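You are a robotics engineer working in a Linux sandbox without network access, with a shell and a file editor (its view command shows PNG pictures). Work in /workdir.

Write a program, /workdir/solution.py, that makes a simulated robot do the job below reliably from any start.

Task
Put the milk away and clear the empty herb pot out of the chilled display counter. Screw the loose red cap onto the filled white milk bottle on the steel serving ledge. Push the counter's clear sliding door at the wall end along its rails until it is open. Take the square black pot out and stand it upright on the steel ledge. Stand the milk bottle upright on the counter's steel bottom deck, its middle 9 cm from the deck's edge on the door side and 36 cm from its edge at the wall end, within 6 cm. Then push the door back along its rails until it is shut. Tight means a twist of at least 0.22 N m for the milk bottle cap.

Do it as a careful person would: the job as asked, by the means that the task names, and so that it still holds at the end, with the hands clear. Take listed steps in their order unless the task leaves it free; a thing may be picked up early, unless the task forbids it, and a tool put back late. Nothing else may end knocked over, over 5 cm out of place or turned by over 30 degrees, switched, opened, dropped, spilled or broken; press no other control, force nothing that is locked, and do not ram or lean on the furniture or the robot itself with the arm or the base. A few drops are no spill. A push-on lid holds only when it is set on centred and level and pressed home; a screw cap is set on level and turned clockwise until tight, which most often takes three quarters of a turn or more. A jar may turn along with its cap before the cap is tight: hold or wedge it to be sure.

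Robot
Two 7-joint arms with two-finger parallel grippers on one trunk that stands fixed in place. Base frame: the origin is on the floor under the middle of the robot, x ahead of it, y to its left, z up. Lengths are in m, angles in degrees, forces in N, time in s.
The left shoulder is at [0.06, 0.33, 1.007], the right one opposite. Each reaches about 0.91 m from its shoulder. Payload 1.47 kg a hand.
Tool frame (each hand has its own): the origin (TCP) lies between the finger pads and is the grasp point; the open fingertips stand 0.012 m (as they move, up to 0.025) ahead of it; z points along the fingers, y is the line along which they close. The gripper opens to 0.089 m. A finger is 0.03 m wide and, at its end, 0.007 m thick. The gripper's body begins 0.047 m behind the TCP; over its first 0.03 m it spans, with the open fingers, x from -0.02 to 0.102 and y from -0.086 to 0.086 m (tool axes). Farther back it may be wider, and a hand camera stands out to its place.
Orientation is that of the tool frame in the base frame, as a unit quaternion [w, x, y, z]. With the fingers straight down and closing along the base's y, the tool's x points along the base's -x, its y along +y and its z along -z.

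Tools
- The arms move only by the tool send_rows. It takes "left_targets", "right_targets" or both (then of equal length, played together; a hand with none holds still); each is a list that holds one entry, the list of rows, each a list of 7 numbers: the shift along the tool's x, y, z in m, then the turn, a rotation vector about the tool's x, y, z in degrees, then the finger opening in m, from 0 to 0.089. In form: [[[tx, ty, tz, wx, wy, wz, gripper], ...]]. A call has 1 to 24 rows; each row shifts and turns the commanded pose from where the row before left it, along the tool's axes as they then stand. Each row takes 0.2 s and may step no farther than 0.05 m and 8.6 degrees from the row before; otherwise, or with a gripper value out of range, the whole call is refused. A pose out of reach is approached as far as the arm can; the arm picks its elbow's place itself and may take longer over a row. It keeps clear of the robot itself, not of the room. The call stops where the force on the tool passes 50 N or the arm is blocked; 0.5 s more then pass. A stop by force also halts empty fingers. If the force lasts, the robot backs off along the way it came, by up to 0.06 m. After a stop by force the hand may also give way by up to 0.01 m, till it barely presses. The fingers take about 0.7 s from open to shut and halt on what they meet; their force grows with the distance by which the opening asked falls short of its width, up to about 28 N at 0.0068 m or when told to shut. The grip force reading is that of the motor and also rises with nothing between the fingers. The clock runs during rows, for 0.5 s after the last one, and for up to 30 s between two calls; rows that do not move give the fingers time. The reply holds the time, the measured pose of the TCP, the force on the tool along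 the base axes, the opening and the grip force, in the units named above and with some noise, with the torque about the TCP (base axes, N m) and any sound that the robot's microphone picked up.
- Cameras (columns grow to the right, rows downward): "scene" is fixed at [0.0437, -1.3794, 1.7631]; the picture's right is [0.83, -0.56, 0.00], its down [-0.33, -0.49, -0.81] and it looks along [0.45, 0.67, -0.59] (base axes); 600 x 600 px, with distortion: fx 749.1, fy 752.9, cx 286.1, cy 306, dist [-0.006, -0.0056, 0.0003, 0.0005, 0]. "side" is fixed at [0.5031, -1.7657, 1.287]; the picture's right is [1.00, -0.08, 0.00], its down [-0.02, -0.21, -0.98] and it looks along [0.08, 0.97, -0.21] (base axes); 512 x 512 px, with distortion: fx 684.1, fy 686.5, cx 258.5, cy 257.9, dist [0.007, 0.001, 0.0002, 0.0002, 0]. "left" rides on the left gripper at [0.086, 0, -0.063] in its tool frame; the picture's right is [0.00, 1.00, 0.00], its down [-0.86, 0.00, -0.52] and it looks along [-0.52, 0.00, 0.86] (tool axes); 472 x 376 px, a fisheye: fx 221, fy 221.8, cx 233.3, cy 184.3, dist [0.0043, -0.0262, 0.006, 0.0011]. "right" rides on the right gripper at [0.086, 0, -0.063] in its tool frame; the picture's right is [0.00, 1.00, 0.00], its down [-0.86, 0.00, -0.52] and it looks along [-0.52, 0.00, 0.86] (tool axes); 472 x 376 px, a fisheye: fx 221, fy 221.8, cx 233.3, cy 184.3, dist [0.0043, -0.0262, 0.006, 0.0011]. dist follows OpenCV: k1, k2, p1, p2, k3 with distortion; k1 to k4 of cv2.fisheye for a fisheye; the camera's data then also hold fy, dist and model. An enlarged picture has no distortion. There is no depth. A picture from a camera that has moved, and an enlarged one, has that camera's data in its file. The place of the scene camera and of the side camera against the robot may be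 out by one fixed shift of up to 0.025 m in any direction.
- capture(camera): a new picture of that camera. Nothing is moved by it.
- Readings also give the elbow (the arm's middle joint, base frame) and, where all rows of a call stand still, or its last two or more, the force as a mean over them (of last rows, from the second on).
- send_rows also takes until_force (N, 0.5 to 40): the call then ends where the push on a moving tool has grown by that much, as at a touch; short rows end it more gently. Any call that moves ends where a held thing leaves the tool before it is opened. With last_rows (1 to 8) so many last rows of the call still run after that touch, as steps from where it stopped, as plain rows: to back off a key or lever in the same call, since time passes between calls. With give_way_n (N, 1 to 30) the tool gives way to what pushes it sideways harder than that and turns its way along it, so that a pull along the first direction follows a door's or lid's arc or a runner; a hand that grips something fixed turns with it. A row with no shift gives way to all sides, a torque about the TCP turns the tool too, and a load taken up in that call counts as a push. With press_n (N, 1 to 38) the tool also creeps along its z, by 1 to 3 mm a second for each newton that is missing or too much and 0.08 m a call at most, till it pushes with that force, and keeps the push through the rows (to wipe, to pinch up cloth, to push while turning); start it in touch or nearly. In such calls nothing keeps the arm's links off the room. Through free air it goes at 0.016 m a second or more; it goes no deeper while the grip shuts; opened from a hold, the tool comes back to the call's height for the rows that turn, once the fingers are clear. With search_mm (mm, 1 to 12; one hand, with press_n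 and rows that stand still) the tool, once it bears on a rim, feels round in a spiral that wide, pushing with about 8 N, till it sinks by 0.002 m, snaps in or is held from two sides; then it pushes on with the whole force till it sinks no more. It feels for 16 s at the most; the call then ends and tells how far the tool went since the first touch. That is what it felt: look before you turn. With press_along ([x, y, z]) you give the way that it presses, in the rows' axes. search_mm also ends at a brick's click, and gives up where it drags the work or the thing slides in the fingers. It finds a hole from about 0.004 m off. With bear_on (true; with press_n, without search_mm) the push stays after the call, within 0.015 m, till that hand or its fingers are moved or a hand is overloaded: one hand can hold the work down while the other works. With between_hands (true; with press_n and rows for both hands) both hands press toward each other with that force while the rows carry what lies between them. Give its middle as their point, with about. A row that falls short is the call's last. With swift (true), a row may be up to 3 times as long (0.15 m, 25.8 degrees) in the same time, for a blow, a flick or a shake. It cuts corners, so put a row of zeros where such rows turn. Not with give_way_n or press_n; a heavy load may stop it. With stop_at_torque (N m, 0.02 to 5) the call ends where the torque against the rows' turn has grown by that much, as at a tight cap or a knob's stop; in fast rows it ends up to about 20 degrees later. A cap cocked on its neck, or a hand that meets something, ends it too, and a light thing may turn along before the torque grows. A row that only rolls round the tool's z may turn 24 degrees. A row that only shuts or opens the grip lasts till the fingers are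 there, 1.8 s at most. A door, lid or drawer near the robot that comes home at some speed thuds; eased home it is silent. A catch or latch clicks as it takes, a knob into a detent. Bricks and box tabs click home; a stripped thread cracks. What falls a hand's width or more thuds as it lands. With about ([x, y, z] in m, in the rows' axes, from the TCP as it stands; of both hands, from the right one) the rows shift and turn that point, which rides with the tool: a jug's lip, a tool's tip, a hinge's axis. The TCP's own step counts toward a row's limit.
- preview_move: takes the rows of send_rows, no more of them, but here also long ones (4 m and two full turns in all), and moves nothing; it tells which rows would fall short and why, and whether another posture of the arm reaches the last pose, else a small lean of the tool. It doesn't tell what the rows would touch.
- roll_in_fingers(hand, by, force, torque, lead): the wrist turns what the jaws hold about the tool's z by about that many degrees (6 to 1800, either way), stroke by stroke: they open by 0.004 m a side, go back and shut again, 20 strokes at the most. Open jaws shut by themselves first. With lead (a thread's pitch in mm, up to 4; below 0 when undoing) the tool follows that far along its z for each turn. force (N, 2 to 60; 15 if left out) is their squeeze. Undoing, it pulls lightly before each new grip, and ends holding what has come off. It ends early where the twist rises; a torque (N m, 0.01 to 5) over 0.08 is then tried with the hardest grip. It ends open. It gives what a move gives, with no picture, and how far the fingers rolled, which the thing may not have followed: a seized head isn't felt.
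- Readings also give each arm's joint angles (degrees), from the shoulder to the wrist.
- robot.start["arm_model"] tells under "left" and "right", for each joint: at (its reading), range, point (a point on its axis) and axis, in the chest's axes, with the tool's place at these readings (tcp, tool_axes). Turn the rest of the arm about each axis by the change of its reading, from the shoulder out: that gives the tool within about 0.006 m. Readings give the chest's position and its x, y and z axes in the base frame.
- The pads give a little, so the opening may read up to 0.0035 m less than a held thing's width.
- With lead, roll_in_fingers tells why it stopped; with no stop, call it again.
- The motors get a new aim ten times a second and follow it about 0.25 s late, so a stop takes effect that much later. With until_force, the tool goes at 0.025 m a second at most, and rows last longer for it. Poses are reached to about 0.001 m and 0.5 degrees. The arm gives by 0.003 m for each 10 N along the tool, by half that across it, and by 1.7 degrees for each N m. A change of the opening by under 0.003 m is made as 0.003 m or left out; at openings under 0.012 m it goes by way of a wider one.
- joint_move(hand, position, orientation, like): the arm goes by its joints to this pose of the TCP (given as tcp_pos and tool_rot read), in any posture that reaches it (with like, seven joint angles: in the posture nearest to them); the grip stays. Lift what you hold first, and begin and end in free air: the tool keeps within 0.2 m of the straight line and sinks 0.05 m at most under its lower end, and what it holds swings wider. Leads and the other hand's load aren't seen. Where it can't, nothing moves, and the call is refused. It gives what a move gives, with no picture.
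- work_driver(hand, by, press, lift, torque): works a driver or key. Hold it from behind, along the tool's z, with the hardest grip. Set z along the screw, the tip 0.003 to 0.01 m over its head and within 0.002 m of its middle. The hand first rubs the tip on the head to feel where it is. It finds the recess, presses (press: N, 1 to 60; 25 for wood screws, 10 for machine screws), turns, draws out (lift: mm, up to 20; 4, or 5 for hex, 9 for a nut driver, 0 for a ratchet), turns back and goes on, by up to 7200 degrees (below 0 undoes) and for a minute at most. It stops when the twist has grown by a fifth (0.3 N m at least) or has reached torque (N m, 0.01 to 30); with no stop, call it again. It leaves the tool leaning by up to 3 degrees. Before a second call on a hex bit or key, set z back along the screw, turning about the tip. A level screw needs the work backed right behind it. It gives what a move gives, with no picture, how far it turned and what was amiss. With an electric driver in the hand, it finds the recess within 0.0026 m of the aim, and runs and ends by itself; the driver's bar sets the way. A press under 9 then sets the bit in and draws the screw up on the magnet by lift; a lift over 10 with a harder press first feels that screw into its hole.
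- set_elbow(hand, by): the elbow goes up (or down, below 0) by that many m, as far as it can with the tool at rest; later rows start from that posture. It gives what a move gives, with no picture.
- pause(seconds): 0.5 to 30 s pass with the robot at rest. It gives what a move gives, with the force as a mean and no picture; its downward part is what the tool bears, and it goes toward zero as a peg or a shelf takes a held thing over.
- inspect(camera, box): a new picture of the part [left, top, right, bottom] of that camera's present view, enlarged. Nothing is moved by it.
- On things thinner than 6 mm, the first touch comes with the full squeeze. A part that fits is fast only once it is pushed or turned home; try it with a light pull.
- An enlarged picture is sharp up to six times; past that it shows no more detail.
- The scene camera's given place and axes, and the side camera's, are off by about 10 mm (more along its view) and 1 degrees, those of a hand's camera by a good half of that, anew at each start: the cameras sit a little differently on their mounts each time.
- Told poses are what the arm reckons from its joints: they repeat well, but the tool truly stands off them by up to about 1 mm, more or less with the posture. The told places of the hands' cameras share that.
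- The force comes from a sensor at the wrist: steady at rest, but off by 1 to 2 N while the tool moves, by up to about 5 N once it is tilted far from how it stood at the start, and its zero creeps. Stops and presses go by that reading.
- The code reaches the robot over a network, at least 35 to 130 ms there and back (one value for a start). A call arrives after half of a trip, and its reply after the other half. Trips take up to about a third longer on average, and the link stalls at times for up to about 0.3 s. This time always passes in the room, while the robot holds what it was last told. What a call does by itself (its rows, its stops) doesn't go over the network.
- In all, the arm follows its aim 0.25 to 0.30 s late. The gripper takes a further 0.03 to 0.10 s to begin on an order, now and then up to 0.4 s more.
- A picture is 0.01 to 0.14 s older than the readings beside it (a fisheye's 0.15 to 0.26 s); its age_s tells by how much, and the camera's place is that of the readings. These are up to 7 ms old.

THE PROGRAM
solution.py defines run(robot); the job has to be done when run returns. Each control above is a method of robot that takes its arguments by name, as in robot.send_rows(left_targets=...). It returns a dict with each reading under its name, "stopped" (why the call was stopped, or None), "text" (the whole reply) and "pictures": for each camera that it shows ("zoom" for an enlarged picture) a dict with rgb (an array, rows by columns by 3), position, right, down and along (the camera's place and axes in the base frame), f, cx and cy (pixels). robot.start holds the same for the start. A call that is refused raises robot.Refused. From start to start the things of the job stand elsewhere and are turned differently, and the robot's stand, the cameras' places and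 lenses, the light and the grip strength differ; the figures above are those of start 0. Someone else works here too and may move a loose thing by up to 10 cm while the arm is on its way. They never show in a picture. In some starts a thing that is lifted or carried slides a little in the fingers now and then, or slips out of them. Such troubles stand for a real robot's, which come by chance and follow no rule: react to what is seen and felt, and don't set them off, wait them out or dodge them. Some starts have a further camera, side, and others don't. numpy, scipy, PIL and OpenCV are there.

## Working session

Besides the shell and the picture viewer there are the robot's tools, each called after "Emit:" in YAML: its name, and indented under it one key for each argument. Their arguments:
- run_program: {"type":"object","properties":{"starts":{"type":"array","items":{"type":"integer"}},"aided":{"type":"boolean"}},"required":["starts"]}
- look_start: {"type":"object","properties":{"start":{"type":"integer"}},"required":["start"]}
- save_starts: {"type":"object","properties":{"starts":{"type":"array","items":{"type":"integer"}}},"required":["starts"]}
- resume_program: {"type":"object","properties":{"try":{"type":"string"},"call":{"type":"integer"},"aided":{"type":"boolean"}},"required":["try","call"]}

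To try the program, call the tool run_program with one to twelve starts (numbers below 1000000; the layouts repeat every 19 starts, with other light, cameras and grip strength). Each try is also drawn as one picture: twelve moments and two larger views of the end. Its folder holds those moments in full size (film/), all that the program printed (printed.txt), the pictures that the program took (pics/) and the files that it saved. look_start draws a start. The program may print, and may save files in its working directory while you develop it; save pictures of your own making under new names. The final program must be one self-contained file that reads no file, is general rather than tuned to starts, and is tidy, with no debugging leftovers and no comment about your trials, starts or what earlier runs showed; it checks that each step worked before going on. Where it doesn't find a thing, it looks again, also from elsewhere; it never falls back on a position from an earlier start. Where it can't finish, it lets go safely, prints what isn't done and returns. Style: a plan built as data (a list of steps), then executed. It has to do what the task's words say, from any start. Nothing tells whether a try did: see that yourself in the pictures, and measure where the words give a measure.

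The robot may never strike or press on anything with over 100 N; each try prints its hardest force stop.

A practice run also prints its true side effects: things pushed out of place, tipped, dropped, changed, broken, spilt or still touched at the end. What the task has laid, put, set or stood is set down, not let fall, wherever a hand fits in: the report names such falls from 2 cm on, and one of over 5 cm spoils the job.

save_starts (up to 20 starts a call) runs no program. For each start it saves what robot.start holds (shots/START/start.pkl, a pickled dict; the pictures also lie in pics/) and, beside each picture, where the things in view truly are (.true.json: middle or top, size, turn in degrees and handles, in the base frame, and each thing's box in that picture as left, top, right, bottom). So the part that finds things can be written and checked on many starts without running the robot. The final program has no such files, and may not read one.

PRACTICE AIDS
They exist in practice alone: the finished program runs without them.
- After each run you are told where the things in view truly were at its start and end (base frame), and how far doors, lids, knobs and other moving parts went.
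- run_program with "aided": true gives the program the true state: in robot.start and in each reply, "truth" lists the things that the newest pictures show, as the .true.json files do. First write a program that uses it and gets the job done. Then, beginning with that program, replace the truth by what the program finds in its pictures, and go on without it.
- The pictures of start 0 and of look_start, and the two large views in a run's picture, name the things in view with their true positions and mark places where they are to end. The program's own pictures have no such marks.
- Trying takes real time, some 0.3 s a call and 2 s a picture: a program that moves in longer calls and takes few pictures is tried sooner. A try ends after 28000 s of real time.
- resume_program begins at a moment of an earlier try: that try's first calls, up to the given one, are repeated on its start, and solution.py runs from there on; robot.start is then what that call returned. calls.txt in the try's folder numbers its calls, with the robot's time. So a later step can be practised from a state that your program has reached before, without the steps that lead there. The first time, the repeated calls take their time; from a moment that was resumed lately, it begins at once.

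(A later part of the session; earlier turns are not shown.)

```bash
cd /workdir; cut -c1-230 runs/021_start120/log.txt | sed -n 220,560p | grep -v 'joint n0' | cut -c1-210
```

```text
     226.7 l send_ n3  p[0.5719 -0.087 0.794] F[0.7 0.3 0.0] T[-0.01 -0.04 -0.08] w0.0756 q[47 51 -27 107 128 80 -147] 
     227.7 r send_ n2  p[0.5725 -0.0867 1.0099] F[0.2 -0.1 -0.1] T[0.02 0.03 0.0] w0.0413 q[-28 45 82 84 -45 89 -108] 
   # sight right bottle 0.61 [ 0.0832 -0.3614  0.8245] yaw 0 tilt 0 
   # held cap 0.44 [ 4.2 -0.  27.8]
     229.8 r send_ n6  p[0.5762 -0.0887 0.9743] F[-0.4 -0.7 3.7] T[0.01 0.16 0.02] w0.0413 q[-29 48 81 88 -47 85 -107] 
     232.5 r send_ n10 press_n=7 p[0.5762 -0.0887 0.9742] F[0.3 -0.4 7.9] T[-0.03 0.24 0.0] w0.0413 q[-30 48 81 88 -47 85 -107] 
   # seat [ 2.000e-01 -1.000e-01  2.363e+02]
     233.7 r send_ n3  p[0.5719 -0.0865 1.0048] F[0.3 -0.1 -0.5] T[0.02 0.07 0.0] w0.0413 q[-28 45 82 84 -45 89 -108] 
   # sight right bottle 0.61 [ 0.0833 -0.3613  0.825 ] yaw 0 tilt 0 
   # held cap 0.87 [ 1.6  0.9 30.7]
     235.6 r send_ n5  p[0.5737 -0.0886 0.9746] F[-0.1 -0.2 -0.1] T[0.03 -0.01 0.0] w0.0413 q[-30 47 81 89 -46 84 -107] 
     243.3 r send_ n10 press_n=7 search_=4 p[0.5719 -0.0871 0.9646] F[0.9 -0.9 0.6] T[0.04 0.0 -0.03] w0.0413 q[-30 46 80 90 -46 83 -106] the right tool went since the first touch: [-0.0021 0.0014 -0.0094] | ro
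   # seat [ -1.6   1.1 223.9]
     249.1 r send_ n24 press_n=5 stop_at=0.14 p[0.5716 -0.0861 0.9637] F[-0.7 -1.0 4.5] T[-0.08 0.3 0.04] w0.0413 q[-22 32 62 92 -30 74 -20] 
     254.6 r send_ n24 press_n=5 stop_at=0.14 p[0.5716 -0.0857 0.9628] F[-1.4 -1.0 5.2] T[0.03 0.25 0.03] w0.0413 q[-8 24 42 93 -17 70 69] 
     258.5 r send_ n24 press_n=5 stop_at=0.14 p[0.5712 -0.0867 0.9618] F[1.3 -0.4 -0.2] T[0.02 0.07 -0.16] w0.0413 q[0 22 31 93 -12 69 125] row 16 (right hand): TORQUE
     259.5 r send_ n2 press_n=5 p[0.5717 -0.087 0.9617] F[-0.4 -1.7 6.3] T[-0.07 0.22 0.23] w0.0413 q[0 22 30 93 -12 69 127] 
     260.5 r send_ n2 press_n=5 p[0.5717 -0.0869 0.9617] F[-0.8 -1.7 4.9] T[0.04 0.13 0.27] w0.0413 q[1 22 30 93 -12 69 130] 
     261.5 r send_ n2 press_n=5 p[0.5717 -0.0868 0.9618] F[-0.9 -1.4 4.7] T[0.06 0.15 0.32] w0.0413 q[1 22 29 93 -11 69 132] 
     262.5 r send_ n2 press_n=5 p[0.5717 -0.0863 0.9618] F[-0.4 -1.3 4.7] T[-0.07 0.18 0.37] w0.0413 q[2 22 29 93 -11 69 135] 
     263.6 r send_ n2 press_n=5 p[0.5714 -0.0864 0.9618] F[0.5 -0.8 4.2] T[0.02 0.13 0.38] w0.0413 q[2 21 28 93 -11 69 138] 
     264.6 r send_ n2 press_n=5 p[0.5717 -0.0863 0.9617] F[-0.6 -1.3 4.8] T[0.02 0.16 0.41] w0.0413 q[2 21 28 93 -11 69 141] 
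     265.6 r send_ n2 press_n=5 p[0.5718 -0.0862 0.9618] F[-0.6 -1.4 4.6] T[-0.01 0.17 0.52] w0.0413 q[3 21 27 93 -10 69 143] 
   # turned 271.1249516126946 twist 0.52 sunk 2.8
     267.5 r send_ n3  p[0.5717 -0.0865 0.9618] F[0.5 0.1 0.0] T[-0.01 0.07 -0.01] w0.0660 q[3 21 27 93 -10 69 143] 
     268.9 r send_ n4  p[0.5715 -0.0874 1.0069] F[0.2 -0.1 -0.5] T[0.02 0.04 -0.01] w0.0660 q[4 20 27 87 -9 76 144] 
     270.3 l send_ n3  p[0.5717 -0.0868 0.7941] F[0.4 0.0 0.3] T[0.01 0.01 -0.07] w0.0888 q[47 50 -27 107 128 79 -147] 
     271.9 l send_ n5  p[0.559 -0.0147 0.8073] F[0.5 0.1 0.4] T[0.04 0.02 -0.09] w0.0888 q[43 45 -30 116 121 86 -149] 
     273.7 l send_ n6  p[0.5433 0.0738 0.8732] F[0.2 -0.1 0.1] T[0.0 0.01 -0.04] w0.0888 q[41 33 -39 126 109 91 -148] 
Done: screw the cap onto the milk bottle
   # sight left bottle 0.66 [ 0.0818 -0.3572  0.8242] yaw 10 tilt 1 
Done: see that the capped bottle stands
   # door right 0.54 clearance 0.025 cost 1.1
     286.7 r send_ n3  p[0.6699 0.1859 1.0004] F[-1.8 0.1 -2.0] T[0.12 -0.36 -0.14] w0.0340 q[46 39 -9 81 -34 8 56] 
     290.5 r send_ n16 until_f=7 p[0.7232 0.2159 0.9567] F[-1.9 0.3 -2.0] T[0.11 -0.37 -0.17] w0.0340 q[41 57 -4 58 -29 13 50] 
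     292.1 r send_ n3  p[0.7242 0.2138 0.956] F[-2.3 -2.6 -1.9] T[0.6 -0.65 -0.63] w0.0096 q[41 57 -4 58 -29 12 50] 
     293.5 r send_ n3  p[0.7232 0.2159 0.9567] F[-1.7 0.2 -1.9] T[0.11 -0.34 -0.14] w0.0215 q[41 57 -4 58 -29 12 50] 
     297.7 r send_ n18  p[0.722 -0.0503 0.958] F[-5.2 2.7 -0.3] T[0.16 -0.28 -0.11] w0.0221 q[8 30 9 106 -38 -11 39] 
     301.7 r send_ n17  p[0.7246 -0.2987 0.9567] F[-3.7 2.2 -0.2] T[0.01 -0.33 -0.07] w0.0215 q[14 21 -18 119 -32 -13 35] 
     304.9 r send_ n13 until_f=9 p[0.7237 -0.3244 0.9568] F[-1.4 2.6 -2.2] T[-0.02 -0.37 -0.1] w0.0215 q[4 20 -11 119 -36 -13 34] 
     307.1 r send_ n13 until_f=9 p[0.7237 -0.3277 0.9569] F[-2.9 2.9 -1.2] T[-0.04 -0.33 -0.04] w0.0221 q[1 20 -8 119 -37 -13 34] row 8 (right hand): TOUCH
   # door short -1.6 True
     308.1 r send_ n2  p[0.7235 -0.3246 0.9572] F[-2.5 0.4 -0.9] T[-0.02 -0.33 -0.08] w0.0215 q[4 20 -11 119 -36 -12 34] 
     309.6 r send_ n3  p[0.7241 -0.3235 0.9573] F[-2.6 0.4 -0.8] T[-0.03 -0.32 -0.08] w0.0337 q[5 20 -11 119 -36 -12 34] 
     311.2 r send_ n5  p[0.6638 -0.3232 1.003] F[-2.8 0.4 -1.2] T[-0.03 -0.38 -0.08] w0.0337 q[-9 5 3 130 -39 -9 34] 
Done: push the door open
     318.8 r send_ n3  p[0.6422 0.003 0.9702] F[-1.8 0.3 -0.4] T[-0.04 -0.25 -0.04] w0.0888 q[-10 35 57 94 -63 53 -110] 
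     319.9 r send_ n2  p[0.6429 0.004 0.9702] F[-1.8 0.4 -0.5] T[-0.05 -0.25 -0.05] w0.0888 q[-10 35 57 94 -63 53 -110] 
   # spot pot []
   # spot pot [1.34 0.39 0.26]
   # sight right pot 0.83 [ 0.2706 -0.4197  0.755 ] yaw -11 tilt 0 
   # make room 4.767325122834314 1.1105225743400746
   # pick bottle right heading 90 dip 10 clearance 0.047 cost 0.3 [-55, 79, 69, 114, 19, 34, -118]
   # sight right bottle 1.0 [ 0.0821 -0.3635  0.8254] yaw 10 tilt 1 
     343.7 r send_ n22 until_f=4.5 p[0.5702 -0.1618 0.8425] F[1.6 0.3 -4.1] T[0.63 0.05 0.25] w0.0888 q[-64 76 68 114 18 45 -116] 
   # sight right bottle 0.92 [ 0.0823 -0.3633  0.8251] yaw 10 tilt 1 
     347.5 r send_ n15 until_f=4.5 p[0.5713 -0.0879 0.8304] F[2.1 0.5 -4.3] T[0.66 0.06 0.31] w0.0888 q[-56 79 69 114 19 35 -117] 
     349.4 r send_ n3  p[0.5718 -0.088 0.8305] F[2.4 0.4 -4.2] T[0.62 0.0 0.26] w0.0772 q[-56 79 69 114 19 35 -117] 
   # carry bottle to [ 0.065 -0.58   0.71 ] clearance 0.035 cost 0.43 [-79, 71, 65, 85, 12, 89, -112]
     351.1 r send_ n2  p[0.5716 -0.0884 0.84] F[1.7 0.2 -10.4] T[0.63 0.04 0.25] w0.0772 q[-56 78 70 115 19 35 -116] 
   # marks [132, 67] 0.77/0.77 d-0 f0
   # HELD bottle at [ 0.083 -0.364  0.719]
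     352.5 r send_ n2  p[0.5715 -0.0881 0.8396] F[1.5 0.3 -10.7] T[0.65 0.04 0.23] w0.0772 q[-56 78 70 115 19 34 -117] 
   # marks [132, 67] 0.84/0.84 d-0 f0
   # HELD bottle at [ 0.083 -0.363  0.719]
     355.3 r send_ n9  p[0.5635 -0.1968 0.8408] F[1.7 0.5 -10.3] T[0.59 0.05 0.27] w0.0772 q[-68 74 67 114 16 48 -116] 
   # marks [132, 67] 0.76/0.76 d-0 f0
   # HELD bottle at [ 0.074 -0.472  0.72 ]
     358.3 r send_ n9  p[0.5542 -0.304 0.8404] F[1.8 0.4 -10.6] T[0.65 0.06 0.27] w0.0772 q[-76 73 64 107 13 63 -117] 
   # marks [132, 67] 0.90/0.90 d-0 f0
   # HELD bottle at [ 0.065 -0.579  0.72 ]
     360.8 r send_ n24 until_f=4.0 p[0.5544 -0.3043 0.8309] F[1.5 0.3 -8.2] T[0.64 0.04 0.21] w0.0772 q[-76 74 64 107 12 63 -118] row 7 (right hand): TOUCH
     362.2 r send_ n3  p[0.5544 -0.3043 0.8309] F[1.6 0.3 -3.8] T[0.59 0.04 0.24] w0.0888 q[-76 74 64 107 12 63 -118] 
     363.9 r send_ n5  p[0.554 -0.3787 0.8439] F[1.7 0.5 -4.1] T[0.63 0.06 0.26] w0.0888 q[-78 73 63 97 11 75 -117] 
     365.7 r send_ n6  p[0.5538 -0.4565 0.9101] F[1.3 0.4 -4.3] T[0.66 0.04 0.18] w0.0888 q[-80 71 65 85 12 89 -112] 
   # sight right bottle 1.0 [ 0.0649 -0.5834  0.8265] yaw 0 tilt 0 
   # pick pot left heading -11 dip 12 clearance 0.042 cost 0.58 [43, 73, -10, 53, -121, 31, 142]
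     387.6 l send_ n2  p[0.6062 -0.1161 0.8843] F[0.3 0.3 0.2] T[-0.03 0.04 -0.06] w0.0888 q[57 36 -10 104 -126 45 152] 
   # sight left pot 0.91 [ 0.2695 -0.42    0.755 ] yaw -10 tilt 0 
     393.1 l send_ n23 until_f=4.5 p[0.6906 -0.1313 0.8136] F[-0.1 0.0 0.4] T[0.0 0.05 -0.01] w0.0888 q[49 57 -9 80 -129 40 152] 
   # sight left pot 0.85 [ 0.2695 -0.4204  0.755 ] yaw -10 tilt 0 
     396.9 l send_ n15 until_f=4.5 p[0.7586 -0.1454 0.7998] F[-0.3 -0.1 0.7] T[0.0 0.1 0.01] w0.0888 q[42 72 -6 54 -123 32 141] 
     398.5 l send_ n3  p[0.7587 -0.1456 0.8002] F[-0.2 -0.1 0.7] T[0.0 0.09 -0.02] w0.0667 q[42 72 -6 54 -123 33 141] 
   # carry pot to [ 0.065 -0.11   0.71 ] clearance 0.035 cost 0.86 [68, 9, -2, 142, -82, 80, 150]
     400.2 l send_ n2  p[0.7587 -0.1455 0.8099] F[0.0 0.3 -0.8] T[-0.01 0.08 -0.07] w0.0667 q[42 71 -6 55 -123 32 140] 
   # marks [131, 145] 0.93/0.93 d-0 f0
   # HELD pot at [ 0.27 -0.42  0.69]
     402.2 l send_ n5  p[0.719 -0.1159 0.8328] F[0.0 0.1 -0.9] T[-0.01 0.07 -0.01] w0.0667 q[47 58 -10 76 -123 39 147] 
   # marks [131, 145] 0.91/0.91 d-0 f0
   # HELD pot at [ 0.23  -0.39   0.712]
     404.2 l send_ n5  p[0.7195 -0.1156 0.8782] F[-0.1 0.6 -1.2] T[-0.03 0.02 -0.09] w0.0667 q[47 52 -10 78 -121 36 143] 
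   # marks [131, 145] 0.91/0.91 d1 f0
   # HELD pot at [ 0.23  -0.39   0.758]
     406.3 l send_ n12  p[0.6373 -0.1166 0.8774] F[0.1 0.1 0.1] T[-0.02 0.01 -0.03] w0.0000 q[54 43 -8 94 -112 50 143] row 7 (left hand): the held thing left the tool
     408.1 l send_ n3  p[0.6376 -0.1166 0.8773] F[-0.3 0.2 0.4] T[-0.01 0.04 -0.04] w0.0888 q[54 43 -8 94 -112 50 142] 
     409.7 l send_ n5  p[0.5637 -0.1153 0.8933] F[0.0 0.6 0.6] T[-0.02 0.09 -0.1] w0.0888 q[60 34 -6 107 -110 56 144] 
     411.5 l send_ n6  p[0.4861 -0.1147 0.9603] F[0.0 0.4 0.3] T[-0.03 0.04 -0.08] w0.0888 q[65 20 -2 118 -102 62 137] 
   # sight left pot 0.19 [ 0.1384 -0.4068  0.785 ] yaw 14 tilt 0 
   # spot pot []
   # spot pot [0.89 0.31]
   # sight left pot 0.34 [ 0.2458 -0.4027  0.755 ] yaw -5 tilt 0 
   # sight left pot 0.27 [ 0.2795 -0.3974  0.755 ] yaw -1 tilt 0 
   # spot lying pot [0.51 0.48 0.47 0.45]
   # spot lying pot [0.82 0.74 0.64 0.64]
   # sight left pot 0.34 [ 0.212  -0.3882  0.714 ] yaw -6 tilt 90 
   # sight left pot 0.57 [ 0.2786 -0.3971  0.714 ] yaw -1 tilt 90 
   # fallen [None, None, np.float32(0.47)]
   # pick pot left heading -1 dip 50 clearance 0.019 cost 2.04 [37, 74, 0, 53, -53, 29, 78]
     430.8 l send_ n2  p[0.6165 -0.1195 0.8859] F[0.0 0.0 0.6] T[-0.02 0.05 -0.01] w0.0888 q[42 37 1 90 -54 34 83] 
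   # sight left pot 0.65 [ 0.2972 -0.3978  0.714 ] yaw -1 tilt 90 
   # spot pot []
   # spot pot [0.64]
   # sight left pot 0.24 [ 0.2808 -0.3909  0.755 ] yaw 17 tilt 0 
   # spot lying pot [0.44 0.41 0.38 0.34]
   # spot lying pot [0.82 0.73 0.69 0.65]
   # sight left pot 0.93 [ 0.3225 -0.3982  0.714 ] yaw -1 tilt 90 
   # fallen [np.float32(0.53), None, np.float32(0.9)]
   # pick pot right heading -1 dip 50 clearance 0.018 cost 2.37 [34, 61, -23, 89, -18, -4, 49]
   # sight right pot 0.94 [ 0.3217 -0.3977  0.714 ] yaw -2 tilt 90 
   # spot pot []
   # spot pot [0.5  0.25]
   # sight right pot 0.21 [ 0.2922 -0.4048  0.755 ] yaw -10 tilt 0 
   # sight right pot 0.23 [ 0.2536 -0.3807  0.755 ] yaw -4 tilt 0 
   # spot lying pot [0.44 0.4  0.31 0.3 ]
   # spot lying pot [0.84 0.72 0.61 0.57]
   # sight right pot 0.93 [ 0.3212 -0.3977  0.714 ] yaw -1 tilt 90 
   # fallen [np.float32(0.9), None, np.float32(0.89)]
     462.4 r send_ n14 until_f=4.5 p[0.6896 -0.1202 0.8256] F[-2.3 0.5 -0.4] T[-0.05 -0.28 -0.06] w0.0888 q[48 38 -33 113 -17 -3 47] 
     465.6 r send_ n13 until_f=4.5 p[0.7169 -0.121 0.7688] F[-2.2 0.7 0.1] T[-0.07 -0.24 -0.06] w0.0888 q[43 49 -29 105 -15 -6 47] 
   # sight right pot 0.89 [ 0.3229 -0.3994  0.714 ] yaw -1 tilt 90 
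   # spot pot []
   # spot pot []
   # spot lying pot []
   # spot lying pot [1.06 0.76 0.6  0.58]
   # sight right pot 0.95 [ 0.3226 -0.3984  0.714 ] yaw -1 tilt 90 
   # fallen [np.float32(0.86), None, np.float32(0.93)]
     471.5 r send_ n15 until_f=4.5 p[0.7628 -0.1222 0.7133] F[-2.3 0.5 -0.5] T[-0.06 -0.3 -0.07] w0.0888 q[34 62 -23 89 -14 -4 46] 
     473.1 r send_ n3  p[0.7626 -0.1226 0.7129] F[-3.0 0.5 0.2] T[-0.04 -0.18 -0.05] w0.0637 q[34 62 -23 89 -14 -4 46] 
   # carry pot to [ 0.065 -0.398  0.71 ] clearance 0.024 cost 4.63 [87, 53, -58, 77, 5, 83, 108]
     475.3 r send_ n2  p[0.7626 -0.1219 0.7227] F[-2.2 0.9 -1.4] T[-0.1 -0.2 -0.1] w0.0637 q[34 60 -23 90 -15 -3 45] 
     477.0 r send_ n5  p[0.7166 -0.1116 0.7429] F[-2.2 0.2 -1.5] T[-0.02 -0.19 0.01] w0.0637 q[53 57 -37 100 -6 2 58] 
     478.6 r send_ n5  p[0.7164 -0.1116 0.7908] F[-2.1 0.6 -1.1] T[-0.05 -0.15 -0.03] w0.0637 q[52 50 -37 101 -11 7 59] 
     480.8 r send_ n8  p[0.6276 -0.0955 0.7917] F[-1.9 0.3 -0.7] T[0.05 -0.1 0.09] w0.0637 q[76 52 -51 104 -3 31 86] 
     483.0 r send_ n8  p[0.5391 -0.0771 0.7903] F[-1.3 -0.2 -0.6] T[0.14 -0.1 0.12] w0.0637 q[83 55 -53 98 5 59 108] 
     484.4 r send_ n4  p[0.539 -0.0778 0.7526] F[-1.5 -0.1 -0.4] T[0.15 -0.11 0.13] w0.0637 q[82 58 -50 98 6 56 109] 
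     486.5 r send_ n23 until_f=4.0 p[0.5384 -0.0772 0.7429] F[-1.6 0.2 1.2] T[-0.08 -0.19 0.17] w0.0637 q[81 60 -50 97 7 56 110] row 8 (right hand): TOUCH
     488.1 r send_ n3  p[0.5385 -0.0777 0.7429] F[-1.5 -0.1 0.8] T[0.08 -0.13 0.13] w0.0888 q[81 60 -50 97 7 55 110] 
     489.8 r send_ n5  p[0.5237 -0.0315 0.8009] F[-1.4 -0.1 1.0] T[0.11 -0.13 0.13] w0.0888 q[84 56 -52 91 5 66 111] 
     491.8 r send_ n7  p[0.5082 0.0161 0.9114] F[-1.5 -0.1 0.7] T[0.08 -0.14 0.13] w0.0888 q[85 51 -54 77 2 84 110] 
   # sight right pot 0.86 [ 0.0627 -0.3947  0.744 ] yaw -72 tilt 90 
   # spot pot [0.49 0.48]
   # spot pot []
   # sight right pot 0.2 [ 0.0705 -0.471   0.785 ] yaw 2 tilt 0 
   # sight right pot 0.28 [ 0.0667 -0.3677  0.785 ] yaw 18 tilt 0 
   # spot lying pot [1.09 0.92 0.89 0.78]
   # spot lying pot [0.36 0.35 0.33 0.31]
   # sight right pot 0.86 [ 0.0627 -0.3948  0.744 ] yaw -72 tilt 90 
   # fallen [np.float32(0.7), None, np.float32(0.7)]
   # pick pot right heading 108 dip 74 clearance 0.037 cost 1.38 [55, 45, -46, 108, 60, 57, -133]
   # sight right pot 0.96 [ 0.0645 -0.399   0.744 ] yaw -72 tilt 90 
   # spot pot [0.76 0.28]
   # spot pot []
   # sight right pot 0.25 [ 0.0698 -0.4163  0.785 ] yaw 21 tilt 0 
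   # sight right pot 0.24 [ 0.0861 -0.455   0.785 ] yaw 2 tilt 0 
   # spot lying pot [1.13 0.85 0.78 0.74]
   # spot lying pot [0.31 0.27 0.26]
   # sight right pot 0.96 [ 0.0645 -0.3988  0.744 ] yaw -72 tilt 90 
   # fallen [np.float32(0.69), None, np.float32(0.7)]
     520.7 r send_ n14 until_f=4.5 p[0.5724 -0.1836 0.8791] F[0.6 0.3 -0.1] T[-0.02 0.1 0.04] w0.0888 q[56 29 -54 106 43 67 -124] 
     524.2 r send_ n14 until_f=4.5 p[0.5688 -0.1731 0.8115] F[0.9 0.4 -0.1] T[-0.04 0.14 0.06] w0.0888 q[54 36 -48 109 50 60 -128] 
   # sight right pot 0.67 [ 0.064  -0.3997  0.744 ] yaw -72 tilt 90 
   # spot pot []
   # spot pot []
   # spot lying pot [1.16 1.14 0.9  0.72]
   # spot lying pot [0.44 0.38 0.37 0.35]
   # sight right pot 0.19 [ 0.089  -0.4013  0.744 ] yaw -125 tilt 90 
   # sight right pot 0.36 [ 0.0048 -0.37    0.744 ] yaw -160 tilt 90 
   # sight right pot 0.29 [ 0.0306 -0.4044  0.744 ] yaw -42 tilt 90 
   # fallen [np.float32(0.82), None, None]
     530.6 r send_ n14 until_f=4.5 p[0.5639 -0.1559 0.7437] F[1.2 0.7 0.1] T[-0.08 0.17 0.07] w0.0888 q[52 43 -42 108 57 55 -133] 
     532.0 r send_ n3  p[0.5638 -0.156 0.7437] F[1.2 0.5 0.0] T[-0.04 0.15 0.05] w0.0663 q[52 43 -42 109 57 55 -133] 
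   # carry pot to [ 0.065 -0.399  0.71 ] clearance 0.031 cost 0.17 [87, 81, -71, 56, 0, 102, -75]
     535.0 r send_ n8  p[0.5637 -0.1566 0.8367] F[0.7 0.4 0.0] T[-0.05 0.11 0.04] w0.0069 q[57 32 -50 108 47 62 -125] row 8 (right hand): the held thing left the tool
     536.8 r send_ n3  p[0.5637 -0.1565 0.8366] F[0.8 0.5 -0.1] T[-0.05 0.12 0.05] w0.0888 q[57 32 -50 108 47 62 -125] 
     539.2 r send_ n5  p[0.5702 -0.1765 0.9088] F[0.8 0.5 0.0] T[-0.05 0.13 0.05] w0.0888 q[57 27 -55 104 40 70 -121] 
     541.4 r send_ n7  p[0.5775 -0.197 1.0347] F[0.5 0.7 -0.4] T[-0.06 0.09 0.04] w0.0888 q[55 22 -58 89 33 86 -115] 
   # sight right pot 0.27 [ 0.0599 -0.4001  0.785 ] yaw 2 tilt 0 
   # spot pot [0.95 0.37 0.36]
   # spot pot []
   # sight right pot 0.29 [ 0.0621 -0.4255  0.785 ] yaw 12 tilt 0 
   # sight right pot 0.16 [-0.014  -0.3607  0.785 ] yaw 10 tilt 0 
   # sight right pot 0.27 [ 0.0598 -0.4003  0.785 ] yaw 1 tilt 0 
   # spot lying pot [1.16 0.83 0.76 0.71]
   # spot lying pot [0.5  0.46 0.29 0.28]
   # sight right pot 0.97 [ 0.0598 -0.4     0.744 ] yaw -71 tilt 90 
   # fallen [None, None, np.float32(0.69)]
   # pick pot right heading -72 dip 82 clearance 0.039 cost 0.25 [54, 37, -33, 114, 19, 37, 83]
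   # sight right pot 0.83 [ 0.0587 -0.3982  0.744 ] yaw -71 tilt 90 
   # spot pot [0.67 0.28 0.27 0.26]
   # spot pot []
   # sight right pot 0.27 [ 0.0874 -0.4363  0.785 ] yaw 18 tilt 0 
   # sight right pot 0.3 [ 0.0064 -0.4449  0.785 ] yaw 19 tilt 0 
   # sight right pot 0.26 [ 0.0513 -0.4143  0.785 ] yaw 20 tilt 0 
   # spot lying pot [1.18 0.97 0.91 0.83]
   # spot lying pot [0.44 0.37 0.34 0.29]
   # sight right pot 0.83 [ 0.0591 -0.3985  0.744 ] yaw -71 tilt 90 
   # fallen [np.float32(0.55), None, np.float32(0.55)]
     560.5 r send_ n14 until_f=4.5 p[0.5518 -0.1343 0.8825] F[-0.1 -0.1 0.6] T[0.02 0.0 0.0] w0.0888 q[60 21 -39 110 6 54 90] 
     563.9 r send_ n14 until_f=4.5 p[0.5525 -0.1394 0.8122] F[-0.3 0.2 0.5] T[-0.02 -0.04 0.01] w0.0888 q[57 28 -36 113 11 45 88] 
   # sight right pot 0.87 [ 0.0602 -0.3995  0.744 ] yaw -72 tilt 90 
   # spot pot [0.28]
   # spot pot []
   # sight right pot 0.28 [ 0.0446 -0.4537  0.785 ] yaw 12 tilt 0 
   # spot lying pot [1.08 1.03 0.66 0.63]
   # spot lying pot [0.29 0.27 0.27 0.25]
   # sight right pot 0.87 [ 0.0599 -0.3997  0.744 ] yaw -72 tilt 90 
   # fallen [np.float32(0.82), None, np.float32(0.81)]
     570.6 r send_ n14 until_f=4.5 p[0.5572 -0.1484 0.7453] F[-0.4 0.2 0.7] T[-0.02 -0.04 0.01] w0.0888 q[52 36 -31 114 16 36 84] 
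     572.2 r send_ n3  p[0.5577 -0.1487 0.7451] F[-0.3 0.3 0.6] T[-0.01 -0.02 -0.01] w0.0663 q[52 36 -31 114 16 36 84] 
   # carry pot to [ 0.065 -0.399  0.71 ] clearance 0.032 cost 0.47 [117, 69, -52, 113, -42, 69, 141]
     576.0 r send_ n10  p[0.5576 -0.1491 0.8576] F[-0.1 0.0 -0.9] T[-0.02 0.0 0.01] w0.0663 q[57 23 -37 112 8 50 88] 
   # marks [377, 167] 0.59/0.59 d-0 f0
   # HELD pot at [ 0.061 -0.4    0.822]
     579.5 r send_ n11  p[0.553 -0.1369 0.8578] F[-2.2 0.0 -0.5] T[0.05 -0.13 0.19] w0.0663 q[91 38 -58 120 -34 42 124] 
   # marks [377, 167] 0.49/0.49 d1 f0
   # HELD pot at [ 0.056 -0.396  0.765]
     583.2 r send_ n11  p[0.549 -0.1245 0.8575] F[-3.2 -0.1 -2.7] T[-0.12 -0.07 0.26] w0.0663 q[106 74 -62 119 -52 49 147] 
   # marks [377, 167] 0.41/0.41 d1 f2
   # HELD pot at [ 0.061 -0.399  0.757]
     585.1 r send_ n2  p[0.5537 -0.1242 0.8582] F[-2.8 0.2 -2.3] T[-0.09 -0.05 0.21] w0.0663 q[106 74 -62 118 -52 49 146] 
   # marks [377, 167] 0.39/0.39 d1 f2
   # HELD pot at [ 0.065 -0.399  0.758]
     587.3 r send_ n4  p[0.5528 -0.125 0.8192] F[-2.9 -0.3 -2.4] T[-0.1 -0.05 0.28] w0.0663 q[104 78 -58 115 -49 50 149] 
   # marks [377, 167] 0.43/0.43 d1 f2
   # HELD pot at [ 0.065 -0.4    0.719]
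     590.4 r send_ n23 until_f=4.0 p[0.5529 -0.1251 0.81] F[-2.7 -0.5 -1.1] T[-0.12 -0.04 0.26] w0.0663 q[103 79 -57 114 -49 50 149] row 8 (right hand): TOUCH
     592.0 r send_ n3  p[0.5521 -0.1244 0.8102] F[-3.1 -0.4 -1.2] T[-0.12 -0.06 0.29] w0.0888 q[103 79 -57 114 -49 50 149] 
     593.6 r send_ n5  p[0.4942 -0.0793 0.7998] F[-2.8 -0.4 -1.2] T[-0.11 -0.07 0.27] w0.0888 q[109 76 -53 113 -44 59 146] 
     595.2 r send_ n5  p[0.4313 -0.032 0.8382] F[-3.0 -0.2 -1.2] T[-0.11 -0.08 0.26] w0.0888 q[115 67 -50 112 -44 71 142] 
   # sight right pot 0.87 [ 0.0689 -0.4028  0.785 ] yaw -37 tilt 0 
   # spot pot [1.38 0.53 0.52 0.31]
   # spot pot [0.44]
   # sight right pot 0.83 [ 0.0682 -0.4028  0.785 ] yaw -38 tilt 0 
   # spot lying pot [0.82 0.72 0.71 0.64]
   # spot lying pot [0.68 0.52 0.52 0.47]
   # sight right pot 0.5 [ 0.0722 -0.4037  0.744 ] yaw -32 tilt 90 
   # sight right pot 0.25 [ 0.1476 -0.4677  0.744 ] yaw -14 tilt 90 
   # sight right pot 0.38 [ 0.0916 -0.4255  0.744 ] yaw -40 tilt 90 
   # fallen [np.float32(0.82), np.float32(0.8), None]
Trouble: the pot does not stand where it should.
     614.1 l send_ n2  p[0.3806 -0.1291 0.9994] F[0.1 0.0 0.7] T[-0.03 0.07 -0.01] w0.0888 q[65 6 0 111 -36 54 -96] 
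   # sight left pot 0.72 [ 0.0673 -0.4014  0.785 ] yaw -32 tilt 0 
   # spot pot [1.   0.69 0.58 0.4 ]
   # spot pot [0.39 0.35]
   # sight left pot 0.73 [ 0.0667 -0.4012  0.785 ] yaw -34 tilt 0 
   # spot lying pot [0.92 0.66 0.66 0.62]
   # spot lying pot [0.81 0.66 0.5  0.49]
   # sight left pot 0.25 [ 0.0206 -0.4023  0.744 ] yaw -169 tilt 90 
   # sight left pot 0.45 [ 0.3281 -0.3965  0.714 ] yaw -39 tilt 90 
   # sight left pot 0.35 [ 0.1001 -0.3824  0.744 ] yaw -166 tilt 90 
   # fallen [np.float32(0.71), np.float32(0.7), None]
Done: stand the herb pot on the ledge
     624.4 r send_ n2  p[0.4253 -0.3105 1.1111] F[-2.0 0.4 0.0] T[-0.04 -0.24 -0.04] w0.0888 q[56 -59 -31 141 -46 68 -140] 
   # sight right bottle 1.0 [ 0.0626 -0.579   0.826 ] yaw 0 tilt 0 
   # make room None 1.299257565014524
   # pick pot right heading -33 dip 12 clearance 0.123 cost 0.5 [58, 33, -13, 123, -92, 68, 155]
     640.1 r send_ n2  p[0.4237 -0.0429 0.9132] F[-3.4 0.1 -0.6] T[-0.05 -0.17 0.23] w0.0888 q[69 19 -1 127 -74 86 147] 
   # sight right pot 0.76 [ 0.0671 -0.4016  0.785 ] yaw -39 tilt 0 
   # spot pot [1.35 0.43]
   # spot pot []
   # sight right pot 0.77 [ 0.067 -0.401  0.785] yaw -38 tilt 0 
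   # spot lying pot [0.83 0.83 0.64 0.63]
   # spot lying pot [0.85 0.59 0.45 0.43]
   # sight right pot 0.36 [ 0.234  -0.4827  0.714 ] yaw -113 tilt 90 
   # sight right pot 0.47 [ 0.0944 -0.4282  0.744 ] yaw -40 tilt 90 
   # sight right pot 0.33 [ 0.1435 -0.4425  0.744 ] yaw -20 tilt 90 
   # fallen [np.float32(0.8), np.float32(0.8), None]
     649.6 r send_ n23 until_f=4.5 p[0.4988 -0.0904 0.8454] F[-3.5 0.3 -0.6] T[-0.06 -0.17 0.21] w0.0888 q[62 29 -6 126 -85 76 154] 
   # sight right pot 0.75 [ 0.067  -0.4019  0.785 ] yaw -37 tilt 0 
   # spot pot [0.74 0.4  0.36 0.29]
   # spot pot [0.3]
   # sight right pot 0.75 [ 0.0669 -0.4017  0.785 ] yaw -38 tilt 0 
   # spot lying pot [0.92 0.83 0.8  0.51]
   # spot lying pot [0.83 0.81 0.71 0.69]
   # sight right pot 0.32 [ 0.151  -0.4162  0.744 ] yaw -14 tilt 90 
   # sight right pot 0.4 [ 0.1317 -0.4879  0.744 ] yaw -47 tilt 90 
   # sight right pot 0.37 [ 0.2233 -0.4562  0.714 ] yaw -36 tilt 90 
   # fallen [np.float32(0.78), np.float32(0.79), None]
     657.2 r send_ n15 until_f=4.5 p[0.5558 -0.1287 0.8289] F[-3.7 0.2 -0.7] T[-0.07 -0.19 0.25] w0.0888 q[57 33 -12 123 -92 69 155] 
     658.6 r send_ n3  p[0.5558 -0.1287 0.8288] F[-3.8 0.5 -0.6] T[-0.07 -0.18 0.24] w0.0683 q[57 33 -12 123 -92 69 155] 
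   # carry pot to [ 0.065 -0.1    0.71 ] clearance 0.035 cost 0.85 [75, 29, 1, 112, -94, 72, 140]
     660.0 r send_ n2  p[0.556 -0.1283 0.839] F[-3.0 0.0 -1.8] T[-0.04 -0.13 0.2] w0.0683 q[57 31 -12 124 -92 69 154] 
   # marks [222, 153] 0.81/0.81 d-1 f0
```

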